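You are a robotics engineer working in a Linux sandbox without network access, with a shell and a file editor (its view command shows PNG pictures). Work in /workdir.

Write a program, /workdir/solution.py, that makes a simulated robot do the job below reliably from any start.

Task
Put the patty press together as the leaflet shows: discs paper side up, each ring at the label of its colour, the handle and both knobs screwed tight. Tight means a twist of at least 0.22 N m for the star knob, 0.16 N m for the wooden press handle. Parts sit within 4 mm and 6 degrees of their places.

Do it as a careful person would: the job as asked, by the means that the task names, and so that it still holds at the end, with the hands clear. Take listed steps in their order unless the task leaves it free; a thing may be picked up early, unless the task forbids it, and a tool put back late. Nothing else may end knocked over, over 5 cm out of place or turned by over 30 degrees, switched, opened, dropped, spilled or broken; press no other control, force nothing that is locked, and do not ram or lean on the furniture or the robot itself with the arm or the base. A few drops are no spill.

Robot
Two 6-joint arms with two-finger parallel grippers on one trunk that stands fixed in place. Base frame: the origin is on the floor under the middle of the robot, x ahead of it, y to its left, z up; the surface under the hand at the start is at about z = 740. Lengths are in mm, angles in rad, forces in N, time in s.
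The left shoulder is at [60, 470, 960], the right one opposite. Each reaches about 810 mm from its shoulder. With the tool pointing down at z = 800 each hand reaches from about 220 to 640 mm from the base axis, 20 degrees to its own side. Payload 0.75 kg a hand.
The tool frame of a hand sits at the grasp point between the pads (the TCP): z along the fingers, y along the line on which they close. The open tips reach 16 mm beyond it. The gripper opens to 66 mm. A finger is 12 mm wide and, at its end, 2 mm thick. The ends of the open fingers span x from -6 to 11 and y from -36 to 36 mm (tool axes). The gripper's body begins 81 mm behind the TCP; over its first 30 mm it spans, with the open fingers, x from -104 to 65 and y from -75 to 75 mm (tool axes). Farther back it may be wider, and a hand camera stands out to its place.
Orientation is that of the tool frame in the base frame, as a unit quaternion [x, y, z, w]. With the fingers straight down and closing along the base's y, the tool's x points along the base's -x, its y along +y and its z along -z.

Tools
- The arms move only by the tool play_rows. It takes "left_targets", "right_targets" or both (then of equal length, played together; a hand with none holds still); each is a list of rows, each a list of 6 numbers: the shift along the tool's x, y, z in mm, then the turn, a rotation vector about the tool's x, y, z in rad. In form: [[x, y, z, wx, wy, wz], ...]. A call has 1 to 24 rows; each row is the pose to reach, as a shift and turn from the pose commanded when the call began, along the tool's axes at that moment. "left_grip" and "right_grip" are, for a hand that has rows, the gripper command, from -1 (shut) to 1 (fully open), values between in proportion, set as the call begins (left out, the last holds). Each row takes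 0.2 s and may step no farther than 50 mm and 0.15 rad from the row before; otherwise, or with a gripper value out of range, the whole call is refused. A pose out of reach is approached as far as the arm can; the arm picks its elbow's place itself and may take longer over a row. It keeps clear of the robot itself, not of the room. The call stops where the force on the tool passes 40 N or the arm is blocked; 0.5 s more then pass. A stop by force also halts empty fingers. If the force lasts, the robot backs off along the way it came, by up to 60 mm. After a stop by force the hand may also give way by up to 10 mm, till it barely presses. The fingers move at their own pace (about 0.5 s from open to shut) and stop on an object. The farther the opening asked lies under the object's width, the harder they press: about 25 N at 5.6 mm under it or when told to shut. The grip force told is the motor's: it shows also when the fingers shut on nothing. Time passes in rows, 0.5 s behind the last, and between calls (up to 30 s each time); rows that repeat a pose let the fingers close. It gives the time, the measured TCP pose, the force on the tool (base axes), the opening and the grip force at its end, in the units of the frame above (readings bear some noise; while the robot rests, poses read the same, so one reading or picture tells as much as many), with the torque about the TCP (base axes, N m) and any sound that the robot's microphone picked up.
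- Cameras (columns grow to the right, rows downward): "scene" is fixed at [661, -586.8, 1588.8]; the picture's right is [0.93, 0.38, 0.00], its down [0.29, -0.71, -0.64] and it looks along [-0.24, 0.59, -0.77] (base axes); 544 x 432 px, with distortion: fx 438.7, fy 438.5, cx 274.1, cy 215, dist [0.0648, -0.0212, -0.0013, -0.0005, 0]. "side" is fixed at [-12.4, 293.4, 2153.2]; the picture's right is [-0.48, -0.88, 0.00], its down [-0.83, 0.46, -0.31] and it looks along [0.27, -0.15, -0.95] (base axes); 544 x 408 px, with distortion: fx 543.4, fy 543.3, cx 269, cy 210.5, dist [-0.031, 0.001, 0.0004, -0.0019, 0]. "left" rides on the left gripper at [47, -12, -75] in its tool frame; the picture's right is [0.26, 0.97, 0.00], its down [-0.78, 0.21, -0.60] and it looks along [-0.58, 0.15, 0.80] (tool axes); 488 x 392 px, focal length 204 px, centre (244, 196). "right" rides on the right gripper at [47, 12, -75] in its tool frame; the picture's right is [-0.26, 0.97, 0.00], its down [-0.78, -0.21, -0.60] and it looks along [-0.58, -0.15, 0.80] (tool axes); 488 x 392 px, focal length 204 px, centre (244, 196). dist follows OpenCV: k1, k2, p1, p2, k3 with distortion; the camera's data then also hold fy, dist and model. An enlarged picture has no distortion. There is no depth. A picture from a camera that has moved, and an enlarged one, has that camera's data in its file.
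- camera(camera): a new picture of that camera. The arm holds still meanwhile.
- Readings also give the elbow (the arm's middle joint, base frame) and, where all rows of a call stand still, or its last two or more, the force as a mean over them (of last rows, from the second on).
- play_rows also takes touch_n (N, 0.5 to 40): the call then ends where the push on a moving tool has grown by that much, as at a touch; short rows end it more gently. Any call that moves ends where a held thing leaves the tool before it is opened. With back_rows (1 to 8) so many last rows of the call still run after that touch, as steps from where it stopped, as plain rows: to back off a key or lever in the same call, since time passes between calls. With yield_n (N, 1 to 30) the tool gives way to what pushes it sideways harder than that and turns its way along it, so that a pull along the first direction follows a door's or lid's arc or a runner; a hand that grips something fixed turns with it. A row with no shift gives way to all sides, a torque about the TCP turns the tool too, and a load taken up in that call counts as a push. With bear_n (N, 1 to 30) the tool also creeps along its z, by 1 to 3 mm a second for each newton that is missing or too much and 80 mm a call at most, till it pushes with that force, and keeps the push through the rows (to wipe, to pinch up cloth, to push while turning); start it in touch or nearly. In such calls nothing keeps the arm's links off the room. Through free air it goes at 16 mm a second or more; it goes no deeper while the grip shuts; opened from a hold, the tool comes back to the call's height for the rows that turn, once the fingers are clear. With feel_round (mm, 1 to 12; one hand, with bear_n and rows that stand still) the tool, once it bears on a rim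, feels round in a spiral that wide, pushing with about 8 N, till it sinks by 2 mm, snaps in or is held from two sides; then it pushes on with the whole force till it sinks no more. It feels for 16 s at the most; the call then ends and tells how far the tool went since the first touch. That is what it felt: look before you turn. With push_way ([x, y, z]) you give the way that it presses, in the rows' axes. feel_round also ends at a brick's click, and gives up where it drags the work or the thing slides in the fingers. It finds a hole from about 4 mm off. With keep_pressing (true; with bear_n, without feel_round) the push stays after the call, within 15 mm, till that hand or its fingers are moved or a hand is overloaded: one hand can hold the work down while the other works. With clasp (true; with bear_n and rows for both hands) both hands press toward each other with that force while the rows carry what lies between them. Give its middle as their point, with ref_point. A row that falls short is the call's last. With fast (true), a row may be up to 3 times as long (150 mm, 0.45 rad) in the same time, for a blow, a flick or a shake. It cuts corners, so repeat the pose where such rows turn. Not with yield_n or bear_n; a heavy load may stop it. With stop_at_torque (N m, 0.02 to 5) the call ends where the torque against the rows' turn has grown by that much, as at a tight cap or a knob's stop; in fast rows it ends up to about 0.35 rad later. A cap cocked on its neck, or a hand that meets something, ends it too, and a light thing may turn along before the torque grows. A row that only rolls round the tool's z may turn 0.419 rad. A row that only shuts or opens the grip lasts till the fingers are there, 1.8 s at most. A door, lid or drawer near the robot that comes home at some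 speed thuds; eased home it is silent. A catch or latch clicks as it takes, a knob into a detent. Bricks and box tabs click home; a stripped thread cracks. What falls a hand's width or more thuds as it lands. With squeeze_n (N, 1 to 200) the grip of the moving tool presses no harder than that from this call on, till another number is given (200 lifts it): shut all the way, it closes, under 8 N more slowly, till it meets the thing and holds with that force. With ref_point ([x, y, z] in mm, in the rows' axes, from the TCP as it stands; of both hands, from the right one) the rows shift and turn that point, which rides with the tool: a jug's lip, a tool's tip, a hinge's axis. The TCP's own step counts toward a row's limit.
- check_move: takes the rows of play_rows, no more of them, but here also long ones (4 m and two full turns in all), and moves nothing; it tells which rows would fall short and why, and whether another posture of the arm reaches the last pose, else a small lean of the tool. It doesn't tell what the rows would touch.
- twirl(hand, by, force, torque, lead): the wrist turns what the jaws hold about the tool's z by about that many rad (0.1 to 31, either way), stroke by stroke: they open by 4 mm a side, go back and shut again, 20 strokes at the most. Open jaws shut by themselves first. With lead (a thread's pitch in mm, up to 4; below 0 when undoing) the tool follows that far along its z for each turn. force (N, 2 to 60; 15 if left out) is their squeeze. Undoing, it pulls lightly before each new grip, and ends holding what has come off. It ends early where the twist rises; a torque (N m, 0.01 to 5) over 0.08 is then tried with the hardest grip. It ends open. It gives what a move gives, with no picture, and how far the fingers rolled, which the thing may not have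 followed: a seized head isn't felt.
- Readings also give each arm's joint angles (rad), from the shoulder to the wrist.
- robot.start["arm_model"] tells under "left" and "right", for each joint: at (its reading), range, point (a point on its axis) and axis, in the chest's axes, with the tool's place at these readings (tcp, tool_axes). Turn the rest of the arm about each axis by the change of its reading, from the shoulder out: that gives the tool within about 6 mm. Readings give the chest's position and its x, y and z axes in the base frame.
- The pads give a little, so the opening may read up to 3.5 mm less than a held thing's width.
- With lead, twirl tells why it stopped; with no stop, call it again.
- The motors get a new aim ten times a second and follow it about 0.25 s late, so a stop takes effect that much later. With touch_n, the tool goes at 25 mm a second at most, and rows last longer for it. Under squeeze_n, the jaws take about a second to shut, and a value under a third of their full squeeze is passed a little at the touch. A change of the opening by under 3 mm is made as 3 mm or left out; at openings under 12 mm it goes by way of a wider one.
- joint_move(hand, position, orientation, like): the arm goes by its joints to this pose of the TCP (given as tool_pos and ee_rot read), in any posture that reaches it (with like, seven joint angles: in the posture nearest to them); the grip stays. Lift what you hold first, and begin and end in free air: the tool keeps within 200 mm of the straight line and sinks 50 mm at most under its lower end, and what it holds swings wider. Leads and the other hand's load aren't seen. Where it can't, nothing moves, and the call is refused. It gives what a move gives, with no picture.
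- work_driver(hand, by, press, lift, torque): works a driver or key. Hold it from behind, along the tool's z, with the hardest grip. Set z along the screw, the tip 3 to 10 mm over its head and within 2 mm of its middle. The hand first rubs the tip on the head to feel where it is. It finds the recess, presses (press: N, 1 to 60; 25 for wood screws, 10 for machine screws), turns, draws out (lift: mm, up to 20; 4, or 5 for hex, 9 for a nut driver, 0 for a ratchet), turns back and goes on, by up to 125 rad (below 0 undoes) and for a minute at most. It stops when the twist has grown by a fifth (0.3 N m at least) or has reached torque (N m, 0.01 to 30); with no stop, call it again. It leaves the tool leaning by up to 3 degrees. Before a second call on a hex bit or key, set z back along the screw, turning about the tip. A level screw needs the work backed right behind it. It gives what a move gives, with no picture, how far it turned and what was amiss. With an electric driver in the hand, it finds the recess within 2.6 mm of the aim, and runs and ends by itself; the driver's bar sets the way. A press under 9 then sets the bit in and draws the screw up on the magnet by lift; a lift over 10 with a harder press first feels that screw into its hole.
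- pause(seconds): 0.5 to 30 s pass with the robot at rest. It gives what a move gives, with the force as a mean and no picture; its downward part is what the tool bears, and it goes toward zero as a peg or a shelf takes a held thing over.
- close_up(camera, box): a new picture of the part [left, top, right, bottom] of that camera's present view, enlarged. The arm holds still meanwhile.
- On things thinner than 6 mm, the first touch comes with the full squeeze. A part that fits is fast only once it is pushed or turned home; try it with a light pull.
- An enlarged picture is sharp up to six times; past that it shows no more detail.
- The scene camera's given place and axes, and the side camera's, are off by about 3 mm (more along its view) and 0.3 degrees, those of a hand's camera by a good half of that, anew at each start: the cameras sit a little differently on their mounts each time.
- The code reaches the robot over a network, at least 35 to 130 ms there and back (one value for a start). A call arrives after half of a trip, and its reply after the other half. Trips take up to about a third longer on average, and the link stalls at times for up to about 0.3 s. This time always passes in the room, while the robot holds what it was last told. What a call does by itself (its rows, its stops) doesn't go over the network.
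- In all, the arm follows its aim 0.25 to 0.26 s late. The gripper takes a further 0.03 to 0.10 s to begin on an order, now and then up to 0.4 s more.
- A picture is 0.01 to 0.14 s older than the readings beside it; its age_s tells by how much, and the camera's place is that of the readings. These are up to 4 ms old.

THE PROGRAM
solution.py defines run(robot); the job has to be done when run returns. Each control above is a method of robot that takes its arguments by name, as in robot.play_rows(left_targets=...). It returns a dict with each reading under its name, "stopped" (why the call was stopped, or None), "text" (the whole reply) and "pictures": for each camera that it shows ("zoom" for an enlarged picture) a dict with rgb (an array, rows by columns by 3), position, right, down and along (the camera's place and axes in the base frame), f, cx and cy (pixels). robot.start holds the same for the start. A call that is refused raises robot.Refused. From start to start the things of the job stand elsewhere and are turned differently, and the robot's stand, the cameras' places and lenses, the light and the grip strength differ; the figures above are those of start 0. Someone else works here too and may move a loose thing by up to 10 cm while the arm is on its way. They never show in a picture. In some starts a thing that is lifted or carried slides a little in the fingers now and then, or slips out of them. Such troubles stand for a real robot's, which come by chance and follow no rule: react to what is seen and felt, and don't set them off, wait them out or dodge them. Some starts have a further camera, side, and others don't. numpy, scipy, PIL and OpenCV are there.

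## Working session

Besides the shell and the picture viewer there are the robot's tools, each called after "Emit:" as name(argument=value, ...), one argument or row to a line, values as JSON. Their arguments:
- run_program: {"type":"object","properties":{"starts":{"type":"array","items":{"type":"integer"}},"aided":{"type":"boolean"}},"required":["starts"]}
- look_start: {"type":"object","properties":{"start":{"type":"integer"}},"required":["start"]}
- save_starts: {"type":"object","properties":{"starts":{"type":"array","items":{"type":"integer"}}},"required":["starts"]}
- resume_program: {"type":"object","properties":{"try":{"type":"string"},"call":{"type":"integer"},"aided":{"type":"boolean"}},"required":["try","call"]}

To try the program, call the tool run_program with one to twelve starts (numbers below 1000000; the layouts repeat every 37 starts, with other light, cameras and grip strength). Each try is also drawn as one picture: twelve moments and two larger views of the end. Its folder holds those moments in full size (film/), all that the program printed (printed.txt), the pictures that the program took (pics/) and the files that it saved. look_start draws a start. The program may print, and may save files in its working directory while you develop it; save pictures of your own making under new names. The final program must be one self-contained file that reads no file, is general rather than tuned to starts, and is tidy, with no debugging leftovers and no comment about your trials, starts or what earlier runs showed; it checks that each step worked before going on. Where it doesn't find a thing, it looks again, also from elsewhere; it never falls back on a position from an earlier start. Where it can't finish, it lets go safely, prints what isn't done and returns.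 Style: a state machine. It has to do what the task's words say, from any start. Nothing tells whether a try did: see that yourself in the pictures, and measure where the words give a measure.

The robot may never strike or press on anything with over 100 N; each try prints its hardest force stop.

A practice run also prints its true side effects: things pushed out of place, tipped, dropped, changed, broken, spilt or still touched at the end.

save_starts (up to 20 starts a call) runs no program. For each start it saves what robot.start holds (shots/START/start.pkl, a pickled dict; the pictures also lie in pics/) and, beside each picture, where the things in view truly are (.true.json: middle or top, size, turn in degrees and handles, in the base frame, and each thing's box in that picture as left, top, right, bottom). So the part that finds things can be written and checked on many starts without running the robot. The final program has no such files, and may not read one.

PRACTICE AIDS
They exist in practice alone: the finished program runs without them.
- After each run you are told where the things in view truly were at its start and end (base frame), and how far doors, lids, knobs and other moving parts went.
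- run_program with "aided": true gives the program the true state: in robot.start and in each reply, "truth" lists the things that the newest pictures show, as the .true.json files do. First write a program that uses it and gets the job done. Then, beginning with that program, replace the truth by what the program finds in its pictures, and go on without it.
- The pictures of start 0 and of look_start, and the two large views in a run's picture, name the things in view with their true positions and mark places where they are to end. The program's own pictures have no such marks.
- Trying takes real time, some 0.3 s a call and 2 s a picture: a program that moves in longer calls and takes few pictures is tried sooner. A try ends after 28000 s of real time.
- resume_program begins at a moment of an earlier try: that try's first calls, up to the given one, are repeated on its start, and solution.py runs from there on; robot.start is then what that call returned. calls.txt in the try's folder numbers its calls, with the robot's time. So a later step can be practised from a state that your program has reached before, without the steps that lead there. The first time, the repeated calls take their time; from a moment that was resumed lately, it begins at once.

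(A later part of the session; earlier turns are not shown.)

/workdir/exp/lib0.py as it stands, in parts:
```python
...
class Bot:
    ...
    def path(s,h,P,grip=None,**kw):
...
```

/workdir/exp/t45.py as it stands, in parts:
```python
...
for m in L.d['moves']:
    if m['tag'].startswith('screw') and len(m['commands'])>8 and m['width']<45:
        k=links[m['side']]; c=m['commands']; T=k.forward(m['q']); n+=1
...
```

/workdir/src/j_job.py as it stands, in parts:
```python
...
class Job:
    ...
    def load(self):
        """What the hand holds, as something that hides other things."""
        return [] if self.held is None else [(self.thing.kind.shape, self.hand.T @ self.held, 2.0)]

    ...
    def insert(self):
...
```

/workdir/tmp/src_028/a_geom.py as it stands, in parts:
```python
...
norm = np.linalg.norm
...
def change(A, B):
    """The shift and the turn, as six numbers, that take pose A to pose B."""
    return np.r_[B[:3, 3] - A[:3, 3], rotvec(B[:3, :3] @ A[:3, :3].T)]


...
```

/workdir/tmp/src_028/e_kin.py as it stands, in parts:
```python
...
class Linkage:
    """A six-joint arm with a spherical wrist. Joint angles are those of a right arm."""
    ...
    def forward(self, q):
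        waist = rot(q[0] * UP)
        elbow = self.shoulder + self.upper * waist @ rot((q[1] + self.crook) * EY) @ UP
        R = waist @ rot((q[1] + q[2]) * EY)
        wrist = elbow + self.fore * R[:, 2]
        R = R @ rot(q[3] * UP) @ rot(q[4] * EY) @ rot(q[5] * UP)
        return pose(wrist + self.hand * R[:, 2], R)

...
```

View /workdir/tmp/m.png

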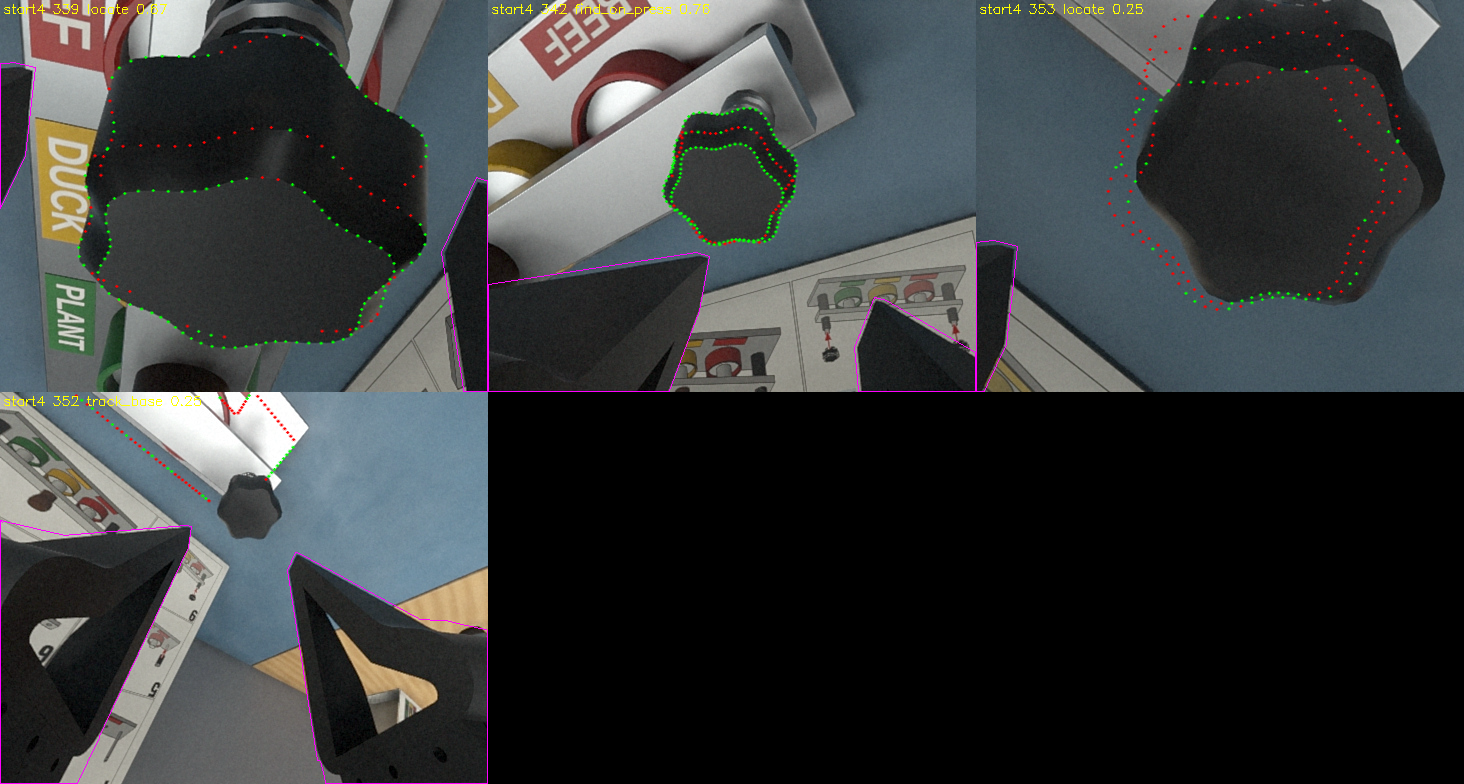

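```bash
cd /workdir && cat exp/t45.py | head -30; cat > exp/t62.py <<'E'
import sys,pickle,re
sys.path.insert(0,'exp')
import numpy as np
np.set_printoptions(precision=2,suppress=True,linewidth=200)
exec(open('tmp/src_028/a_geom.py').read()); exec(open('tmp/src_028/e_kin.py').read())
for s in sys.argv[1:]:
    L=pickle.load(open('runs/028_start%s/log.pkl'%s,'rb')); notes=open('runs/028_start%s/notes.txt'%s).read()
    stops={int(a):b for a,b in re.findall(r'STOP (\d+) (.*)',notes)}
    links={k:Linkage(L['start'],k) for k in('left','right')}
    M=[m for m in L['moves'] if m['by']=='follow' and m['by2']=='circle' and m['width']<45 and m['tag'].startswith('screw')]
    print('== start',s)
    for i,m in enumerate(M):
        nxt=[k for k in (m['n']+1,m['n']+2) if k in stops]
        last=any(j>=len(M) or M[j]['tag']!=m['tag'] or M[j]['n']-M[j-1]['n']>60 for j in range(i+1,i+5) if j<=len(M))
        if nxt or last:
            l=links[m['side']]; a,b,c=l.forward(m['q0']),l.forward(m['q']),l.forward(m['commands'][-1])
            print(m['n'],m['tag'][6:12],m['side'],'lean %d rows %d asked %d did %d'%(np.degrees(np.arccos(-a[2,2])),len(m['commands']),np.degrees(change(a,c)[5]),np.degrees(change(a,b)[5])),'shift',change(a,b)[:3],'F',m['F'],'M',m['M'],'w',m['width'],[stops[k][11:60] for k in nxt])
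E
./py exp/t62.py 4 5 6 9 11 12 13 16
```

```text
from lg import *
np.set_printoptions(precision=1,suppress=True,linewidth=220,sign=' ')
L=Log(sys.argv[1]); links={s:Linkage(L.d['start'],s) for s in('left','right')}
f=lambda v:' '.join('%6.1f'%x for x in v)
n=0
for m in L.d['moves']:
    if m['tag'].startswith('screw') and len(m['commands'])>8 and m['width']<45:
        k=links[m['side']]; c=m['commands']; T=k.forward(m['q']); n+=1
        if n<30 or n%20==0: print(m['n'],len(c),'|c-q',f((c[-1]-m['q'])*1e3),'|M',' '.join('%5.2f'%x for x in m['M']),'F',f(m['F']),'w %.1f'%m['width'],'lean %.0f'%math.degrees(math.acos(-T[2,2])),'miss',f(change(T,k.forward(c[-1]))*[1,1,1,1e3,1e3,1e3]))
== start 4
1512 handle right lean 41 rows 18 asked -89 did -88 shift [-3.19  7.13  5.11] F [-11.2 -16.7   2.7] M [ 0.1  -0.12  0.26] w 33.8 []
1524 handle right lean 40 rows 18 asked -89 did -88 shift [-3.62  7.17  5.24] F [-0.8 -1.4  2.5] M [-0.28  0.1  -0.01] w 33.6 []
1535 handle right lean 40 rows 35 asked -89 did -87 shift [-1.75  7.44  5.27] F [ -7.7 -12.9   2.6] M [ 0.2  -0.03  0.5 ] w 32.6 []
1547 handle right lean 40 rows 35 asked -89 did -87 shift [-1.94  7.27  4.57] F [ -8.3 -14.9   2.4] M [ 0.22 -0.05  0.6 ] w 32.8 []
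2131 knob o left lean 23 rows 45 asked -120 did -120 shift [ 0.69  0.47 -1.09] F [-17.9  10.    2.3] M [-0.01 -0.62  0.15] w 32.0 []
2144 knob o left lean 23 rows 45 asked -119 did -119 shift [ 1.01  1.29 -1.32] F [-14.    7.4   0. ] M [ 0.12 -0.43  0.15] w 32.0 []
2156 knob o left lean 22 rows 45 asked -119 did -103 shift [ 0.23  1.1  -1.22] F [-8.1  3.9 -2.4] M [-0.41 -0.46  0.21] w 32.0 ['row 16 (left hand): the torque grew by the amount']
2170 knob o left lean 23 rows 51 asked -137 did -130 shift [-20.1  -28.78   3.32] F [-0.8  0.2 -1.8] M [-0.02 -0.26  0.06] w 0.0 ['row 24 (left hand): the held thing left the tool;']
2311 knob o left lean 15 rows 51 asked -135 did -63 shift [  1.22 -17.35   6.44] F [-7.   5.1 -1.5] M [-0.12 -0.28  0.05] w 0.0 ['row 1 (left hand): the held thing left the tool; ']
2344 knob o left lean 0 rows 83 asked 133 did -1 shift [0.04 0.01 0.01] F [ 2.1 -1.3 -1.5] M [ 0.18  0.   -0.02] w 32.0 ['row 3 (left hand): the torque grew by the amount ']
2355 knob o left lean 0 rows 83 asked 133 did -1 shift [0.07 0.17 0.05] F [ 0.9 -0.7 -0.6] M [ 0.2  -0.02  0.02] w 32.0 ['row 3 (left hand): the torque grew by the amount ']
2922 knob o right lean 28 rows 41 asked -108 did -100 shift [ 18.9  -16.11   9.36] F [-3.5 -2.1 -2.1] M [ 0.09 -0.19  0.19] w 0.0 ['row 13 (right hand): the held thing left the tool']
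2965 knob o right lean 7 rows 40 asked -105 did -102 shift [-9.41  7.64 -1.37] F [-23.4 -15.7   2.2] M [ 0.34 -0.47  0.35] w 22.4 []
3001 knob o right lean 1 rows 78 asked 149 did 0 shift [ 0.11  0.33 -0.13] F [-8.  -4.8 -2.1] M [ 0.09 -0.48 -0.02] w 32.0 ['row 3 (right hand): the torque grew by the amount']
3012 knob o right lean 1 rows 78 asked 149 did 0 shift [-0.01  0.1   0.02] F [-8.4 -5.6 -2.8] M [ 0.22 -0.56  0.01] w 32.0 ['row 3 (right hand): the torque grew by the amount']
== start 5
1290 handle left lean 39 rows 35 asked -90 did -90 shift [ 3.81 -4.93  9.18] F [-16.8  11.3   4.3] M [ 0.17 -0.23  0.23] w 32.5 []
1303 handle left lean 39 rows 35 asked -90 did -90 shift [ 4.32 -4.01  9.45] F [-19.6  15.1   5.3] M [-0.13 -0.08  0.29] w 32.7 []
1315 handle left lean 39 rows 35 asked -90 did -88 shift [ 4.69 -8.04  8.1 ] F [-12.7   5.5   0.4] M [-0.14 -0.18  0.9 ] w 31.5 []
1328 handle left lean 39 rows 35 asked -90 did -88 shift [ 3.45 -8.58  6.51] F [-12.7   4.3  -0.8] M [-0.13 -0.2   0.77] w 31.5 []
1916 knob o left lean 13 rows 45 asked -120 did -119 shift [ 0.17 -6.47  3.52] F [-15.5   8.1   5. ] M [ 0.17 -0.1   0.13] w 31.6 []
1928 knob o left lean 13 rows 46 asked -120 did -121 shift [-0.15 -7.37  3.3 ] F [-14.7   8.2   4.7] M [-0.06 -0.32  0.07] w 31.6 []
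1941 knob o left lean 13 rows 45 asked -120 did -10 shift [ 0.56 -0.48  0.22] F [ 4.4 -2.7  0.2] M [0.19 0.39 0.03] w 31.6 ['row 6 (left hand): the torque grew by the amount ']
1952 knob o left lean 13 rows 42 asked -109 did -89 shift [ 0.08 -6.75  3.  ] F [ 6.7 -3.5  1.6] M [ 0.08  0.21 -0.06] w 31.8 ['row 12 (left hand): the torque grew by the amount']
2216 knob o right lean 24 rows 45 asked -117 did -117 shift [-4.83  7.56 -2.39] F [-4.5 -3.5  4.3] M [ 0.18  0.08 -0.05] w 31.9 []
2228 knob o right lean 24 rows 45 asked -117 did -117 shift [-5.27  7.73 -2.26] F [-2.4 -2.2  2.6] M [0.17 0.35 0.01] w 31.9 []
2240 knob o right lean 24 rows 45 asked -117 did -103 shift [-5.17  6.44 -1.5 ] F [ -9.3 -10.9  -4.2] M [ 0.48 -0.63  0.32] w 32.2 ['row 16 (right hand): the torque grew by the amoun']
2252 knob o right lean 23 rows 51 asked -133 did -1 shift [ 0.1  -0.16 -0.08] F [17.3  8.8  3.1] M [-0.33  0.72  0.31] w 31.9 ['row 4 (right hand): the torque grew by the amount']
== start 6
1467 handle right lean 20 rows 40 asked -104 did -103 shift [0.68 2.52 4.93] F [-11.1 -13.4   0.6] M [ 0.01 -0.2   0.16] w 33.6 []
1479 handle right lean 20 rows 40 asked -104 did -104 shift [0.49 2.71 5.67] F [-11.5 -14.    1.7] M [ 0.25 -0.01  0.15] w 33.6 []
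1492 handle right lean 21 rows 40 asked -104 did -102 shift [3.55 1.27 5.89] F [ -6.4 -11.    0. ] M [ 0.32 -0.03  0.55] w 32.8 []
1506 handle right lean 20 rows 40 asked -104 did -102 shift [3.54 1.97 4.72] F [ -8.6 -13.1  -1.1] M [ 0.16 -0.04  0.5 ] w 31.8 []
2309 knob o left lean 28 rows 24 asked -60 did -60 shift [-4.15 -0.64 -2.29] F [-16.   10.1   1.4] M [-0.02 -0.26  0.12] w 32.1 []
2321 knob o left lean 28 rows 24 asked -61 did -61 shift [-5.17 -1.58 -2.46] F [-16.3  10.8   1. ] M [-0.14 -0.36  0.15] w 32.1 []
2334 knob o left lean 28 rows 24 asked -60 did -56 shift [-3.87 -4.05 -2.1 ] F [-11.2   4.2   1.2] M [ 0.   -0.11  0.88] w 34.6 []
2345 knob o left lean 29 rows 31 asked -79 did -76 shift [-2.21  7.99 -6.47] F [10.  -5.9  2.4] M [-0.1  -0.22  0.11] w 32.5 ['row 7 (left hand): the torque grew by the amount ']
2559 knob o right lean 3 rows 33 asked 179 did -179 shift [ 0.05 -1.78 -0.74] F [10.9  7.2 -1.8] M [-0.05 -0.08  0.03] w 31.6 []
2572 knob o right lean 2 rows 33 asked 179 did -179 shift [-0.29 -1.79 -0.82] F [ 7.   4.6 -2.1] M [-0.03 -0.04  0.01] w 32.1 []
2585 knob o right lean 2 rows 67 asked 178 did -177 shift [-0.11 -2.44 -0.62] F [12.7  6.8 -2.7] M [-0.09  0.24  0.41] w 32.1 []
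2599 knob o right lean 2 rows 68 asked 176 did -2 shift [ 0.06 -0.    0.02] F [ 1.5  1.9 -1.3] M [-0.1  -0.18  0.  ] w 32.1 ['row 4 (right hand): the torque grew by the amount']
== start 9
1343 handle right lean 24 rows 25 asked -134 did -134 shift [-4.1   0.15 -4.82] F [-11.8 -10.4   1.6] M [ 0.21 -0.04  0.13] w 33.6 []
1355 handle right lean 24 rows 51 asked -134 did -133 shift [-3.73 -0.15 -4.66] F [-12.4 -11.    0.8] M [ 0.06 -0.2   0.2 ] w 33.9 []
1368 handle right lean 24 rows 51 asked -134 did -104 shift [-2.84  1.47 -3.93] F [-2.8 -3.2 -1.4] M [ 0.09 -0.3   0.06] w 33.7 ['row 18 (right hand): the torque grew by the amoun']
1382 handle right lean 24 rows 51 asked -134 did -133 shift [ 2.04 -5.78 -5.75] F [ -9.1 -11.4   1.7] M [ 0.37 -0.09  0.39] w 30.7 []
2108 knob o right lean 42 rows 25 asked -58 did -58 shift [-5.51  4.61 -4.66] F [ -9.2 -15.7   2.6] M [0.3  0.15 0.2 ] w 32.1 []
2120 knob o right lean 42 rows 24 asked -59 did -58 shift [-5.66  4.76 -4.75] F [ -9.7 -14.5   1.9] M [0.31 0.22 0.19] w 32.1 []
2131 knob o right lean 42 rows 25 asked -59 did -59 shift [-4.61  3.38 -4.62] F [-11.1 -17.1   1.9] M [ 0.23 -0.2   0.43] w 32.1 []
2145 knob o right lean 43 rows 25 asked -60 did -59 shift [ 2.21  2.81 -3.55] F [-0.8 -8.9  0. ] M [ 0.26 -0.19  0.43] w 34.4 []
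2346 knob o right lean 1 rows 33 asked 179 did 179 shift [ 0.19 -6.37 -0.79] F [10.5  3.3 -0.7] M [ 0.3  -0.2   0.04] w 32.1 []
2359 knob o right lean 1 rows 33 asked 179 did -179 shift [ 0.01 -3.89 -0.77] F [11.5  3.8 -0.7] M [-0.03  0.66  0.05] w 32.1 []
2372 knob o right lean 1 rows 67 asked 179 did -121 shift [ 0.98 -1.92 -0.58] F [ 4.8  0.9 -0.2] M [ 0.17  0.05 -0.05] w 32.1 ['row 24 (right hand): the torque grew by the amoun']
2384 knob o right lean 1 rows 67 asked -179 did -1 shift [ 0.15  0.2  -0.06] F [ 4.   2.1 -0.1] M [ 0.2   0.19 -0.03] w 32.1 ['row 3 (right hand): the torque grew by the amount']
== start 11
1120 handle right lean 21 rows 45 asked -119 did -119 shift [0.37 1.58 2.38] F [-11.5 -14.2   2.5] M [ 0.25 -0.04  0.12] w 33.7 []
1132 handle right lean 21 rows 45 asked -119 did -119 shift [0.51 2.86 1.98] F [ -8.9 -12.1   0.6] M [ 0.4  -0.09  0.11] w 33.7 []
1144 handle right lean 21 rows 45 asked -119 did -85 shift [-0.02  2.2   1.81] F [-1.9 -2.5 -1.9] M [ 0.12 -0.24  0.01] w 33.5 ['row 10 (right hand): the torque grew by the amoun']
1156 handle right lean 22 rows 45 asked -119 did -118 shift [1.33 1.03 0.01] F [ -9.1 -13.9  -0.1] M [ 0.27 -0.05  0.37] w 32.9 []
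1759 knob o left lean 23 rows 45 asked -121 did -102 shift [-2.75 -0.41 -3.69] F [-7.4  4.2 -3.5] M [-0.47 -0.36  0.13] w 32.1 ['row 15 (left hand): the torque grew by the amount']
1784 knob o left lean 23 rows 44 asked -115 did -68 shift [ 0.55  6.91 -4.95] F [-3.3  3.  -3.7] M [-0.23 -0.21  0.03] w 32.3 ['row 4 (left hand): the torque grew by the amount ']
1820 knob o left lean 17 rows 43 asked -112 did -72 shift [-3.46 -7.57 -2.14] F [-6.5  5.6 -3.4] M [-0.28 -0.06  0.02] w 32.6 ['row 6 (left hand): the torque grew by the amount ']
1856 knob o left lean 16 rows 43 asked -112 did 0 shift [ 0.02  0.03 -0.08] F [-6.6  8.3 -6.4] M [-0.49 -0.25 -0.12] w 32.1 ['row 3 (left hand): the torque grew by the amount ']
1867 knob o left lean 15 rows 43 asked -113 did -65 shift [ 0.02  4.61 -3.06] F [-4.9  4.2 -3.7] M [-0.3  -0.29  0.08] w 32.3 ['row 4 (left hand): the torque grew by the amount ']
2033 knob o right lean 6 rows 42 asked 119 did 119 shift [ 1.18 -1.35 -0.09] F [-10.7  -8.4   1.4] M [-0.12 -0.33  0.16] w 32.1 []
2046 knob o right lean 6 rows 42 asked 119 did 119 shift [ 1.1   0.13 -0.49] F [-13.1  -9.4   0.8] M [ 0.05 -0.51  0.15] w 32.1 []
2060 knob o right lean 6 rows 87 asked 119 did 123 shift [ 0.33  0.74 -0.37] F [2.3 2.3 0.5] M [-0.09  0.01  0.02] w 32.1 []
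2075 knob o right lean 6 rows 88 asked 116 did -2 shift [-0.2  -0.05 -0.09] F [ 1.1  0.6 -0.9] M [-0.23  0.15  0.03] w 32.1 ['row 4 (right hand): the torque grew by the amount']
== start 12
1245 handle right lean 34 rows 35 asked -89 did -90 shift [-0.7   4.75  3.99] F [ -9.7 -13.3   0.9] M [0.57 0.02 0.18] w 33.4 []
1258 handle right lean 34 rows 35 asked -89 did -89 shift [0.05 4.8  4.05] F [ -8.9 -14.6   1.3] M [ 0.28 -0.09  0.23] w 33.4 []
1270 handle right lean 34 rows 36 asked -89 did -89 shift [-0.93  4.34  3.87] F [ -9.9 -15.6   0.9] M [0.42 0.   0.47] w 33.9 []
1282 handle right lean 34 rows 35 asked -89 did -87 shift [0.6  4.53 3.43] F [ -7.3 -14.    0.1] M [ 0.24 -0.06  0.63] w 32.6 []
1682 knob o left lean 30 rows 45 asked -120 did -120 shift [ 2.9   4.04 -1.47] F [-19.4   9.8   1.4] M [-0.33 -0.37  0.22] w 32.0 []
1694 knob o left lean 30 rows 45 asked -119 did -119 shift [ 2.89  3.81 -1.66] F [-18.4  10.1   0.5] M [-0.3  -0.38  0.22] w 32.0 []
1706 knob o left lean 30 rows 45 asked -119 did -105 shift [ 1.97  3.01 -1.37] F [-5.2  2.3 -1.6] M [-0.1  -0.74  0.38] w 32.0 ['row 16 (left hand): the torque grew by the amount']
1718 knob o left lean 29 rows 50 asked -134 did -1 shift [0.01 0.06 0.2 ] F [-0.6  2.6 -2.6] M [ 0.01 -0.06 -0.02] w 32.0 ['row 3 (left hand): the torque grew by the amount ']
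1803 knob o right lean 1 rows 41 asked 130 did 151 shift [ 2.47 -3.1  -0.94] F [-5.1 -3.4 -4. ] M [ 0.32 -0.41  0.02] w 32.0 ['row 14 (right hand): the torque grew by the amoun']
1858 knob o right lean 1 rows 43 asked 119 did -47 shift [ 1.06  1.16 -0.37] F [-2.6 -2.2 -1.4] M [ 0.35 -0.37 -0.04] w 32.0 ['row 10 (right hand): the torque grew by the amoun']
1884 knob o right lean 2 rows 43 asked 119 did 168 shift [ 2.46 -2.05 -0.84] F [-1.6 -1.5 -1.4] M [ 0.02  0.07 -0.01] w 32.0 ['row 11 (right hand): the torque grew by the amoun']
1910 knob o right lean 2 rows 42 asked 118 did -175 shift [ 1.73 -0.96 -0.52] F [-3.6 -3.8 -2.5] M [ 0.09 -0.05 -0.04] w 32.0 ['row 9 (right hand): the torque grew by the amount']
1923 knob o right lean 1 rows 43 asked 114 did 115 shift [ 1.66 -2.5  -1.19] F [14.3 10.1  2.7] M [-0.16 -0.06  0.05] w 32.0 []
1938 knob o right lean 1 rows 88 asked 119 did -162 shift [ 6.48 -2.58 -0.51] F [-3.  -1.6 -3.5] M [ 0.25 -0.25  0.  ] w 32.0 []
1951 knob o right lean 1 rows 73 asked 162 did 0 shift [0.   0.15 0.09] F [0.7 0.6 0.1] M [ 0.14  0.   -0.01] w 32.0 ['row 3 (right hand): the torque grew by the amount']
== start 13
958 handle right lean 13 rows 51 asked -135 did -134 shift [3.49 2.07 3.55] F [ -9.2 -14.2   0.7] M [0.41 0.03 0.09] w 33.4 []
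972 handle right lean 13 rows 51 asked -135 did -134 shift [3.42 0.66 4.14] F [-10.2 -13.7   2.3] M [ 0.19 -0.06  0.15] w 33.4 []
986 handle right lean 13 rows 51 asked -135 did -102 shift [3.94 2.29 2.17] F [-3.9 -3.2 -2.6] M [ 0.25 -0.15  0.04] w 33.3 ['row 17 (right hand): the torque grew by the amoun']
998 handle right lean 13 rows 51 asked -135 did -132 shift [ 4.43 -0.13  0.17] F [ -8.6 -14.8  -1.9] M [ 0.33 -0.12  0.55] w 32.5 []
1436 knob o right lean 2 rows 34 asked 179 did -179 shift [ 0.86 -2.6  -1.09] F [ 8.7  7.7 -2. ] M [-0.15  0.26  0.01] w 32.0 []
1450 knob o right lean 2 rows 33 asked 179 did -179 shift [ 1.14 -3.7  -0.84] F [ 8.5  6.4 -0.5] M [-0.26  0.19  0.1 ] w 32.0 []
1464 knob o right lean 2 rows 67 asked 179 did -121 shift [ 2.38 -2.42 -0.15] F [-5.3 -3.4 -4.3] M [ 0.29 -0.5   0.07] w 32.1 ['row 24 (right hand): the torque grew by the amoun']
1477 knob o right lean 2 rows 68 asked -179 did -2 shift [ 0.13  0.04 -0.02] F [ 2.1  1.8 -1.3] M [-0.35 -0.01  0.  ] w 32.1 ['row 3 (right hand): the torque grew by the amount']
1858 knob o left lean 2 rows 25 asked -120 did -119 shift [-1.9  -1.15 -0.74] F [ 11.9 -10.1   0.5] M [0.2  0.39 0.08] w 32.0 []
1871 knob o left lean 2 rows 47 asked -120 did -120 shift [-3.44 -2.01 -0.89] F [ 3.9 -4.9 -2.1] M [0.1  0.06 0.03] w 32.0 []
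1883 knob o left lean 2 rows 46 asked -120 did -42 shift [-0.18 -0.98 -0.29] F [ 0.1  0.4 -1. ] M [ 0.12  0.31 -0.01] w 32.1 ['row 18 (left hand): the torque grew by the amount']
1894 knob o left lean 2 rows 53 asked -138 did -1 shift [ 0.02 -0.09  0.01] F [ 1.2 -1.3  0.1] M [-0.15  0.18  0.01] w 32.0 ['row 3 (left hand): the torque grew by the amount ']
== start 16
860 handle right lean 0 rows 88 asked 120 did 120 shift [ 0.16 -0.54 -1.15] F [ 7.4 10.1 -1.6] M [-0.4   0.13  0.06] w 32.9 []
875 handle right lean 0 rows 88 asked 119 did 120 shift [ 0.67 -2.58 -0.87] F [ 4.9  4.9 -3.3] M [-0.11 -0.05  0.04] w 33.4 []
890 handle right lean 0 rows 91 asked 120 did 122 shift [ 1.3  -1.56 -1.23] F [-3.8 -4.7  2.8] M [-0.11 -0.05  0.39] w 33.4 []
905 handle right lean 0 rows 88 asked 119 did -2 shift [-0.44  0.81 -0.14] F [ 1.5  1.5 -0.6] M [-0.05 -0.01 -0.02] w 33.6 ['row 4 (right hand): the torque grew by the amount']
1380 knob o right lean 0 rows 69 asked 179 did 179 shift [ 0.93 -4.12 -0.96] F [ 5.1  3.9 -1.7] M [-0.01  0.09  0.01] w 32.0 []
1395 knob o right lean 0 rows 66 asked 179 did -179 shift [ 0.87 -3.86 -0.72] F [ 5.6  3.5 -1.6] M [0.15 0.06 0.19] w 32.0 []
1409 knob o right lean 0 rows 68 asked 178 did -13 shift [ 0.37 -0.12 -0.  ] F [-0.9 -0.9 -3. ] M [ 0.11 -0.35 -0.01] w 32.0 ['row 7 (right hand): the torque grew by the amount']
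1421 knob o right lean 0 rows 64 asked -167 did -3 shift [ 0.11  0.25 -0.05] F [ 0.9  0.4 -1.4] M [0.39 0.2  0.01] w 32.0 ['row 4 (right hand): the torque grew by the amount']
1525 knob o left lean 15 rows 42 asked 120 did -38 shift [-0.81 -0.64  1.36] F [ 1.2 -3.3 -2.2] M [ 0.4  -0.01  0.04] w 32.0 ['row 8 (left hand): the torque grew by the amount ']
1552 knob o left lean 15 rows 42 asked 120 did -28 shift [-0.7  -0.83  1.  ] F [ 2.2 -4.4 -2. ] M [0.53 0.1  0.14] w 32.0 ['row 6 (left hand): the torque grew by the amount ']
1590 knob o left lean 15 rows 42 asked 120 did -45 shift [-1.32 -0.89  1.27] F [ 1.6 -3.6  0.1] M [0.33 0.01 0.05] w 32.0 ['row 9 (left hand): the torque grew by the amount ']
1628 knob o left lean 15 rows 42 asked 119 did 120 shift [ 0.29  1.86 -2.29] F [-0.6  1.   4.9] M [0.13 0.2  0.04] w 32.0 []
1642 knob o left lean 15 rows 42 asked 120 did 120 shift [ 1.51  2.64 -2.66] F [-10.   11.8   2.1] M [-0.48 -0.3   0.15] w 32.0 []
1655 knob o left lean 15 rows 87 asked 120 did -20 shift [-0.32 -0.54  0.64] F [ 1.6 -4.3 -0.2] M [0.49 0.14 0.08] w 32.0 ['row 10 (left hand): the torque grew by the amount']
1666 knob o left lean 16 rows 80 asked 140 did 143 shift [ 0.57  2.1  -3.27] F [-12.2  11.1   3.6] M [-0.35 -0.15  0.55] w 32.0 []
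```

```bash
cd /workdir && cat > exp/t63.py <<'E'
import sys,pickle,re
sys.path.insert(0,'exp')
import numpy as np
np.set_printoptions(precision=2,suppress=True,linewidth=200)
exec(open('tmp/src_028/a_geom.py').read()); exec(open('tmp/src_028/e_kin.py').read())
want={'4':[2156,2170,2311,2344,2922,2965,3001],'5':[1315,1328,1941,1952,2240,2252],'6':[2334,2345,2585,2599],'9':[2131,2145],'11':[1784,1820,1856,1867],'12':[1718,1803,1858,1884,1910],'16':[1409,1525,1552,1590,1628,1655,1666]}
for s,ns in want.items():
    L=pickle.load(open('runs/028_start%s/log.pkl'%s,'rb')); notes=open('runs/028_start%s/notes.txt'%s).read()
    stops={int(a):b for a,b in re.findall(r'STOP (\d+) (.*)',notes)}
    links={k:Linkage(L['start'],k) for k in('left','right')}
    for m in L['moves']:
        if m['n'] in ns and m['by']=='follow':
            l=links[m['side']]; P=[l.forward(c) for c in [m['c0'],*m['commands']]]
            d=np.array([change(a,b) for a,b in zip(P,P[1:])])
            odd=[i+1 for i,r in enumerate(d) if -r[5]<0.9*norm(r[3:]) and norm(r[3:])>1e-6]
            print(s,m['n'],'row1',d[0,3:]*1000,'cos %.2f'%(-d[0,5]/norm(d[0,3:])),'odd',odd,[(k-m['n'],stops[k][11:17],stops[k][-70:-50]) for k in (m['n']+1,m['n']+2,m['n']+3) if k in stops])
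E
./py exp/t63.py
```

```text
4 2156 row1 [-9.55 -6.14 -1.07] cos 0.09 odd [1, 21] [(2, 'row 16', 'e grew by the amount')]
4 2170 row1 [-7.69 -7.63 -2.09] cos 0.19 odd [1, 27] [(2, 'row 24', 'e held thing left th')]
4 2311 row1 [-9.51 -6.72 -0.85] cos 0.07 odd [1, 22] [(2, 'row 1 ', 'e held thing left th')]
4 2344 row1 [  0.74  -0.41 -52.73] cos 1.00 odd [4, 60, 65] [(1, 'row 3 ', 'e grew by the amount')]
4 2922 row1 [  2.9  -10.75  -1.03] cos 0.09 odd [1, 18] [(2, 'row 13', 'e held thing left th')]
4 2965 row1 [  4.79 -11.14  -0.39] cos 0.03 odd [1, 18] []
4 3001 row1 [  2.18  -0.17 -52.1 ] cos 1.00 odd [2, 46, 50] [(1, 'row 3 ', 'e grew by the amount')]
5 1315 row1 [-10.71  -5.01  -1.76] cos 0.15 odd [1, 18] []
5 1328 row1 [-10.69  -5.03  -1.77] cos 0.15 odd [1, 18] []
5 1941 row1 [-9.18 -7.23 -0.79] cos 0.07 odd [1, 24] [(1, 'row 6 ', 'e grew by the amount')]
5 1952 row1 [-9.09 -7.4  -0.64] cos 0.05 odd [1, 21] [(2, 'row 12', 'e grew by the amount')]
5 2240 row1 [  3.61 -11.23  -1.23] cos 0.10 odd [1, 22] [(2, 'row 16', 'e grew by the amount')]
5 2252 row1 [ 5.65 -9.84 -2.08] cos 0.18 odd [1, 28] [(1, 'row 4 ', 'e grew by the amount')]
6 2334 row1 [-10.26  -7.34  -0.23] cos 0.02 odd [1, 7] []
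6 2345 row1 [-10.38  -5.95  -1.1 ] cos 0.09 odd [1, 14] [(2, 'row 7 ', 'e grew by the amount')]
6 2585 row1 [  3.    -1.41 -52.39] cos 1.00 odd [3, 32, 38] []
6 2599 row1 [  2.7   -1.58 -52.08] cos 1.00 odd [3, 23, 28] [(1, 'row 4 ', 'e grew by the amount')]
9 2131 row1 [  7.2  -11.03  -0.62] cos 0.05 odd [1, 8] []
9 2145 row1 [  7.12 -11.04  -0.66] cos 0.05 odd [1, 8] []
11 1784 row1 [-10.19  -5.05  -1.19] cos 0.10 odd [1, 22] [(2, 'row 4 ', 'e grew by the amount')]
11 1820 row1 [-10.27  -5.9   -1.02] cos 0.09 odd [1, 21] [(2, 'row 6 ', 'e grew by the amount')]
11 1856 row1 [-10.23  -5.85  -0.96] cos 0.08 odd [1, 21] [(1, 'row 3 ', 'e grew by the amount')]
11 1867 row1 [-10.25  -5.79  -0.97] cos 0.08 odd [1, 21] [(2, 'row 4 ', 'e grew by the amount')]
12 1718 row1 [-6.15 -8.94 -3.06] cos 0.27 odd [1, 26] [(1, 'row 3 ', 'e grew by the amount')]
12 1803 row1 [-4.63  6.67 -2.6 ] cos 0.30 odd [1, 25, 27] [(2, 'row 14', 'e grew by the amount')]
12 1858 row1 [-6.8   9.64 -2.73] cos 0.23 odd [1, 23, 25] [(1, 'row 10', 'e grew by the amount')]
12 1884 row1 [-6.8   9.63 -2.73] cos 0.23 odd [1, 23, 25] [(2, 'row 11', 'e grew by the amount')]
12 1910 row1 [-6.78  9.65 -2.73] cos 0.23 odd [1, 25] [(2, 'row 9 ', 'e grew by the amount')]
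16 1409 row1 [  1.     0.42 -51.88] cos 1.00 odd [11, 26, 39] [(1, 'row 7 ', 'e grew by the amount')]
16 1525 row1 [-7.41 -7.6  -5.96] cos 0.49 odd [1, 23] [(1, 'row 8 ', 'e grew by the amount')]
16 1552 row1 [-7.41 -7.55 -6.01] cos 0.49 odd [1, 23] [(1, 'row 6 ', 'e grew by the amount')]
16 1590 row1 [-7.41 -7.57 -5.98] cos 0.49 odd [1, 23] [(1, 'row 9 ', 'e grew by the amount')]
16 1628 row1 [-7.41 -7.57 -6.  ] cos 0.49 odd [1, 23] []
16 1655 row1 [-7.41 -7.46 -6.  ] cos 0.50 odd [1, 47] [(1, 'row 10', 'e grew by the amount')]
16 1666 row1 [-7.4  -7.26 -6.26] cos 0.52 odd [1, 40] []
```

```bash
cd /workdir && grep -n -B14 -A3 "TROUBLE\|STOP.*force" runs/028_start5/notes.txt | cut -c1-190 | head -90; echo; grep -n -B12 -A3 "TROUBLE" runs/028_start13/notes.txt | cut -c1-170 | head -40
```

```text
29-   fit27 confirmed follower sup 0.95 n 205 [-0.1 -0.2 -0.5 -0.2  0.4  0. ]
30-   fit28 track_base base sup 0.95 n 105 [-1.3 -1.2  0.4 -0.3  0.4 -0. ]
31-   fit29 confirmed disc sup 0.99 n 184 [-0.2 -0.1 -1.  -0.5  0.4  0. ]
32-   fit30 track_base base sup 0.00 n 0 [0. 0. 0. 0. 0. 0.]
33-   found [('bar', 396, 8), ('sleeve', 535, -200), ('spring', 452, -268), ('spring', 485, -212), ('knob', 343, -286), ('sleeve', 584, -201), ('knob', 352, -385), ('handle', 516, -374), ('d
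34-[59] choose  t=73 cpu=25 real=141
35-   plan left -30 0.4 1.5 [336.4 402.9 744.5] None
36-[59] approach disc at the  t=73 cpu=26 real=143
37-   fit31 track_base base sup 0.00 n 0 [0. 0. 0. 0. 0. 0.]
38-[65] grasp disc at the  t=82 cpu=28 real=161
39-      come_down_to 6 calls [ 1.   0.1 -0.   0.2 -0.3  0.3]
40-   fit32 locate disc sup 1.00 n 144 [ 0.8  0.4 -1.3 -0.3  0.  -0. ]
41-      at [338.4 404.3 739.9] [-398.3 -183.5  -14.1] err [ 1.4 -0.7  0.4] tilt 0
42-      lower 9 calls [ 1.   0.  -3.1  0.7 -0.   0.9] [-398.2 -184.5   -4.2] 1.1 0.9 1.8 1.1 1.0 1.2 1.0 
43:   TROUBLE the fingers don't get down beside the disc
44-[81] recover disc at the  t=96 cpu=29 real=171
45-   fit33 track_base base sup 0.00 n 0 [0. 0. 0. 0. 0. 0.]
46-   fit34 confirmed disc sup 1.00 n 144 [-0.7  0.1  0.7 -0.2  0.2 -0. ]
--
70-[148] verify disc at the  t=161 cpu=36 real=239
71-   fit42 track_base base sup 0.98 n 182 [ 0.8  0.6  0.5 -0.1  0.   0.2]
72-      base err [-4.7 -0.7  0. ] tilt 0 
73-   fit43 locate disc sup 0.98 n 181 [ 0.2 -0.7  0.  -0.1  0.2 -0. ]
74-      at [526.3  85.8 754. ] [-77.4   0.1   0. ] err [-3.7 -1.2  0.5] tilt 0
75-[150] choose disc at the  t=161 cpu=36 real=240
76-   plan left -30 0.4 1.2 [336.8 403.9 744.5] None
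77-[150] approach disc at the  t=161 cpu=36 real=241
78-   fit44 track_base base sup 0.00 n 0 [0. 0. 0. 0. 0. 0.]
79-[155] grasp disc at the  t=172 cpu=39 real=251
80-      come_down_to 7 calls [-0.3  0.1 -1.  -0.  -0.   0.2]
81-   fit45 locate disc sup 1.00 n 144 [ 0.5 -0.2 -0.9 -0.1  0.  -0. ]
82-      at [337.4 403.7 739.9] [-397.9 -183.6  -14.1] err [ 0.4 -1.3  0.4] tilt 0
83-      lower 9 calls [-0.9  0.1 -3.   0.3 -0.3  0.9] [-397.8 -182.7   -4.3] 0.2 0.3 0.1 0.8 0.8 0.7 0.9 
84:   TROUBLE the fingers don't get down beside the disc
85-[172] recover disc at the  t=187 cpu=39 real=262
86-   fit46 track_base base sup 0.00 n 0 [0. 0. 0. 0. 0. 0.]
87-   fit47 confirmed disc sup 1.00 n 144 [-0.6  0.1  0.9 -0.1  0.1  0. ]
88-[183] choose disc at the  t=195 cpu=42 real=272
89-   plan left 30 1.2 0.7 [370.5 234.2 744.5] None
90-[183] approach disc at the  t=195 cpu=43 real=273
91-   fit48 track_base base sup 0.76 n 51 [ 2.9  2.1  1.8 -0.1 -0.2  0.3]
92-[187] grasp disc at the  t=206 cpu=45 real=282
93-      come_down_to 7 calls [-0.1 -0.6 -0.4 -0.1 -0.2  0.1]
94-   fit49 locate disc sup 0.98 n 179 [ 0.4 -0.4  0.6  0.  -0.5 -0.2]
95-      at [373.3 236.  740. ] [-229.5 -150.6  -14. ] err [0.3 2.  0.5] tilt 0
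96-      lower 6 calls [ 0.6 -0.2 -1.6  0.4 -0.2  0.8] [-229.7 -151.2   -5.1] 1.6 0.6 1.0 0.7 0.8 0.6 
97:   STOP 202 stopped in row 1 (left hand): the force on the tool passed its limit at 54 N (the readings are from after the stop); the commanded pose is now the measured one
98:   TROUBLE stopped in row 1 (left hand): the force on the tool passed its limit at 54 N (the readings are from after the stop); the commanded pose is now the measured one
99-[203] recover disc at the  t=220 cpu=45 real=292
100-   fit50 track_base base sup 0.79 n 57 [ 2.2  2.1  0.9 -0.1 -0.1  0.3]
101-   fit51 confirmed disc sup 0.99 n 182 [ 0.3 -0.6 -0.4 -0.3  0.3 -0. ]
102-[216] choose disc at the  t=229 cpu=48 real=305
103-   plan left 23 0.8 1.5 [371.6 241.7 744.5] None
104-[216] approach disc at the  t=229 cpu=49 real=305
105-   fit52 track_base base sup 1.00 n 24 [ 0.2  1.9 -1.   0.1  0.1  0.2]
106-[220] grasp disc at the  t=237 cpu=51 real=311
107-      come_down_to 6 calls [-0.1 -0.2 -0.7  0.1 -0.1  0.1]
108-   fit53 locate disc sup 0.98 n 179 [ 0.3 -0.1  0.1 -0.  -0.  -0. ]
109-      at [370.4 241.2 740. ] [-234.7 -153.6  -14. ] err [-0.6  0.2  0.5] tilt 0
110-      lower 6 calls [ 0.9 -0.3 -1.7  0.2  0.1  0.5] [-235.  -154.5   -5.4] 1.2 1.8 1.1 1.0 0.9 0.9 
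111:   STOP 234 stopped in row 1 (left hand): the force on the tool passed its limit at 50 N (the readings are from after the stop); the commanded pose is now the measured one
112:   TROUBLE stopped in row 1 (left hand): the force on the tool passed its limit at 50 N (the readings are from after the stop); the commanded pose is now the measured one
113-[235] recover disc at the  t=250 cpu=51 real=321
114-   fit54 track_base base sup 0.95 n 26 [ 0.5  1.3 -0.3  0.1  0.   0.2]
115-   fit55 confirmed disc sup 0.97 n 178 [ 0.4 -1.7 -0.5 -0.6  0.2 -0.3]
--
634-      lower 3 calls [ 1.7 -1.   0.8  0.1 -0.1  0.1] [-0.3 -1.5 91.2] 1.7 2.0 
635-      circle 3 calls -90 [ 1.9 -2.6 87.2] Mz 0.77 w 31.5
636-[1341] verify handle t=1503 cpu=122 real=2233
637-   fit214 track_base base sup 1.00 n 170 [ 0.4 -0.3 -0.8  0.  -0.   0.1]
638-      base err [-4.7 -3.9  0. ] tilt 0 
639-   fit215 locate handle sup 0.92 n 67 [ 0.3  1.2 -0.4  0.1 -0.1  0. ]
640-      at [527.7   5.5 811.5] [-0.3  0.5 57.5] 
641-[1343] choose handle t=1503 cpu=122 real=2234
642-   plan right 0 -0.0 -0.0 [ 452.1 -268.9  755. ] [336. -44. 740.]
643-[1343] approach spring on th t=1503 cpu=124 real=2236
644-   fit216 track_base base sup 0.00 n 0 [0. 0. 0. 0. 0. 0.]
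645-[1350] grasp spring on th t=1519 cpu=125 real=2246
646-      come_down_to 4 calls [-0.6  0.5 -1.  -0.2  0.1  0. ]
647-   fit217 locate spring sup 0.55 n 90 [-1.3  0.1 -0.   0.2  0.4 -0.1]
648:   TROUBLE the spring isn't seen where it should be
649-[1355] recover spring on th t=1522 cpu=125 real=2249
650-   fit218 track_base base sup 1.00 n 12 [ 1.8 -0.6  0.4 -0.  -0.2 -0. ]
651-   fit219 confirmed spring sup 0.74 n 123 [-1.3 -0.3  2.3  0.4  0.4 56.8]
652-[1365] choose spring on th t=1529 cpu=126 real=2255
653-   plan right 8 0.0 0.0 [ 453.5 -274.3  755. ] [336. -44. 740.]
654-[1365] approach spring on th t=1529 cpu=128 real=2258
655-   fit220 track_base base sup 0.00 n 0 [0. 0. 0. 0. 0. 0.]
656-[1369] grasp spring on th t=1537 cpu=128 real=2262
657-      come_down_to 4 calls [-1.  -0.2 -1.3  0.1  0.  -0.1]

503-[1011] verify handle t=1156 cpu=84 real=1834
504-   fit175 track_base base sup 0.94 n 184 [-0.2 -0.7  0.3 -0.1 -0.  -0. ]
505-      base err [5.9 0.8 0. ] tilt 0 
506-   fit176 locate handle sup 0.85 n 37 [ 1.4 -1.1 -1.5  0.3  0.2  0. ]
507-      at [429.3 -49.2 810.6] [-1.  -1.4 56.6] 
508-[1013] choose handle t=1156 cpu=84 real=1835
509-   plan right 8 0.0 0.2 [ 485.5 -431.4  755. ] None
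510-[1013] approach spring on th t=1156 cpu=84 real=1835
511-   fit177 track_base base sup 0.00 n 0 [0. 0. 0. 0. 0. 0.]
512-[1017] grasp spring on th t=1164 cpu=85 real=1841
513-      come_down_to 4 calls [-0.5 -1.3 -1.2 -0.2 -0.1  0.1]
514-   fit178 locate spring sup 0.52 n 85 [ -0.4   0.2   0.3   0.3  -0.  -69. ]
515:   TROUBLE the spring isn't seen where it should be
516-[1022] recover spring on th t=1167 cpu=85 real=1844
517-   fit179 track_base base sup 0.00 n 0 [0. 0. 0. 0. 0. 0.]
518-   fit180 confirmed spring sup 0.77 n 127 [-1.1 -0.3  1.3  0.1  0.6  0. ]
--
547-[1083] verify spring on th t=1219 cpu=89 real=1903
548-   fit189 track_base base sup 0.99 n 132 [ 0.2 -0.3 -0.2 -0.1  0.  -0. ]
549-      base err [6.2 0.5 0. ] tilt 0 
550-   fit190 locate spring sup 0.65 n 108 [-0.9 -0.5  1.4  0.3  0.7 -0. ]
551-      at [ 426.3 -185.9  813.2] [-137.5    0.9   59.2] err [ 5.5 -0.   1.2] tilt 0
552-[1085] choose spring on th t=1219 cpu=90 real=1904
553-   plan right 36 1.3 1.2 [ 546.5 -356.5  755. ] None
554-[1085] approach spring on th t=1219 cpu=90 real=1904
555-   fit191 track_base base sup 0.00 n 0 [0. 0. 0. 0. 0. 0.]
556-[1089] grasp spring on th t=1227 cpu=90 real=1910
557-      come_down_to 6 calls [ 0.3  0.4 -0.9 -0.2  0.2  0.2]
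558-   fit192 locate spring sup 0.48 n 80 [-0.3  0.2  0.6 -0.5  0.3 68.8]
559:   TROUBLE the spring isn't seen where it should be
560-[1096] recover spring on th t=1232 cpu=91 real=1914
561-   fit193 track_base base sup 0.00 n 0 [0. 0. 0. 0. 0. 0.]
562-   fit194 confirmed spring sup 0.67 n 112 [ 0.8 -0.3  0.6 -0.6  0.9 56.7]
--
756-   fit251 track_base base sup 0.93 n 18 [-0.6  0.4  0.6  0.1  0.1 -0.1]
757-      base err [ 6.4 -0.   0. ] tilt 0 | held err [6.1 1.1 1.3] tilt 0
758-   fit252 see_held knob sup 0.69 n 81 [ 0.  -0.1  0.   0.1  0.1 -0.1]
759-   slid? sup 0.68 n 81 [ 0.  -0.   0.   0.   0.1 -0.1]
760-      held [11.7  0.  19.1] w 32.0 err [6.4 0.7 1.2] tilt 0
761-   fit253 track_base base sup 0.97 n 19 [-0.5  0.6  0.5  0.1  0.   0.1]
```

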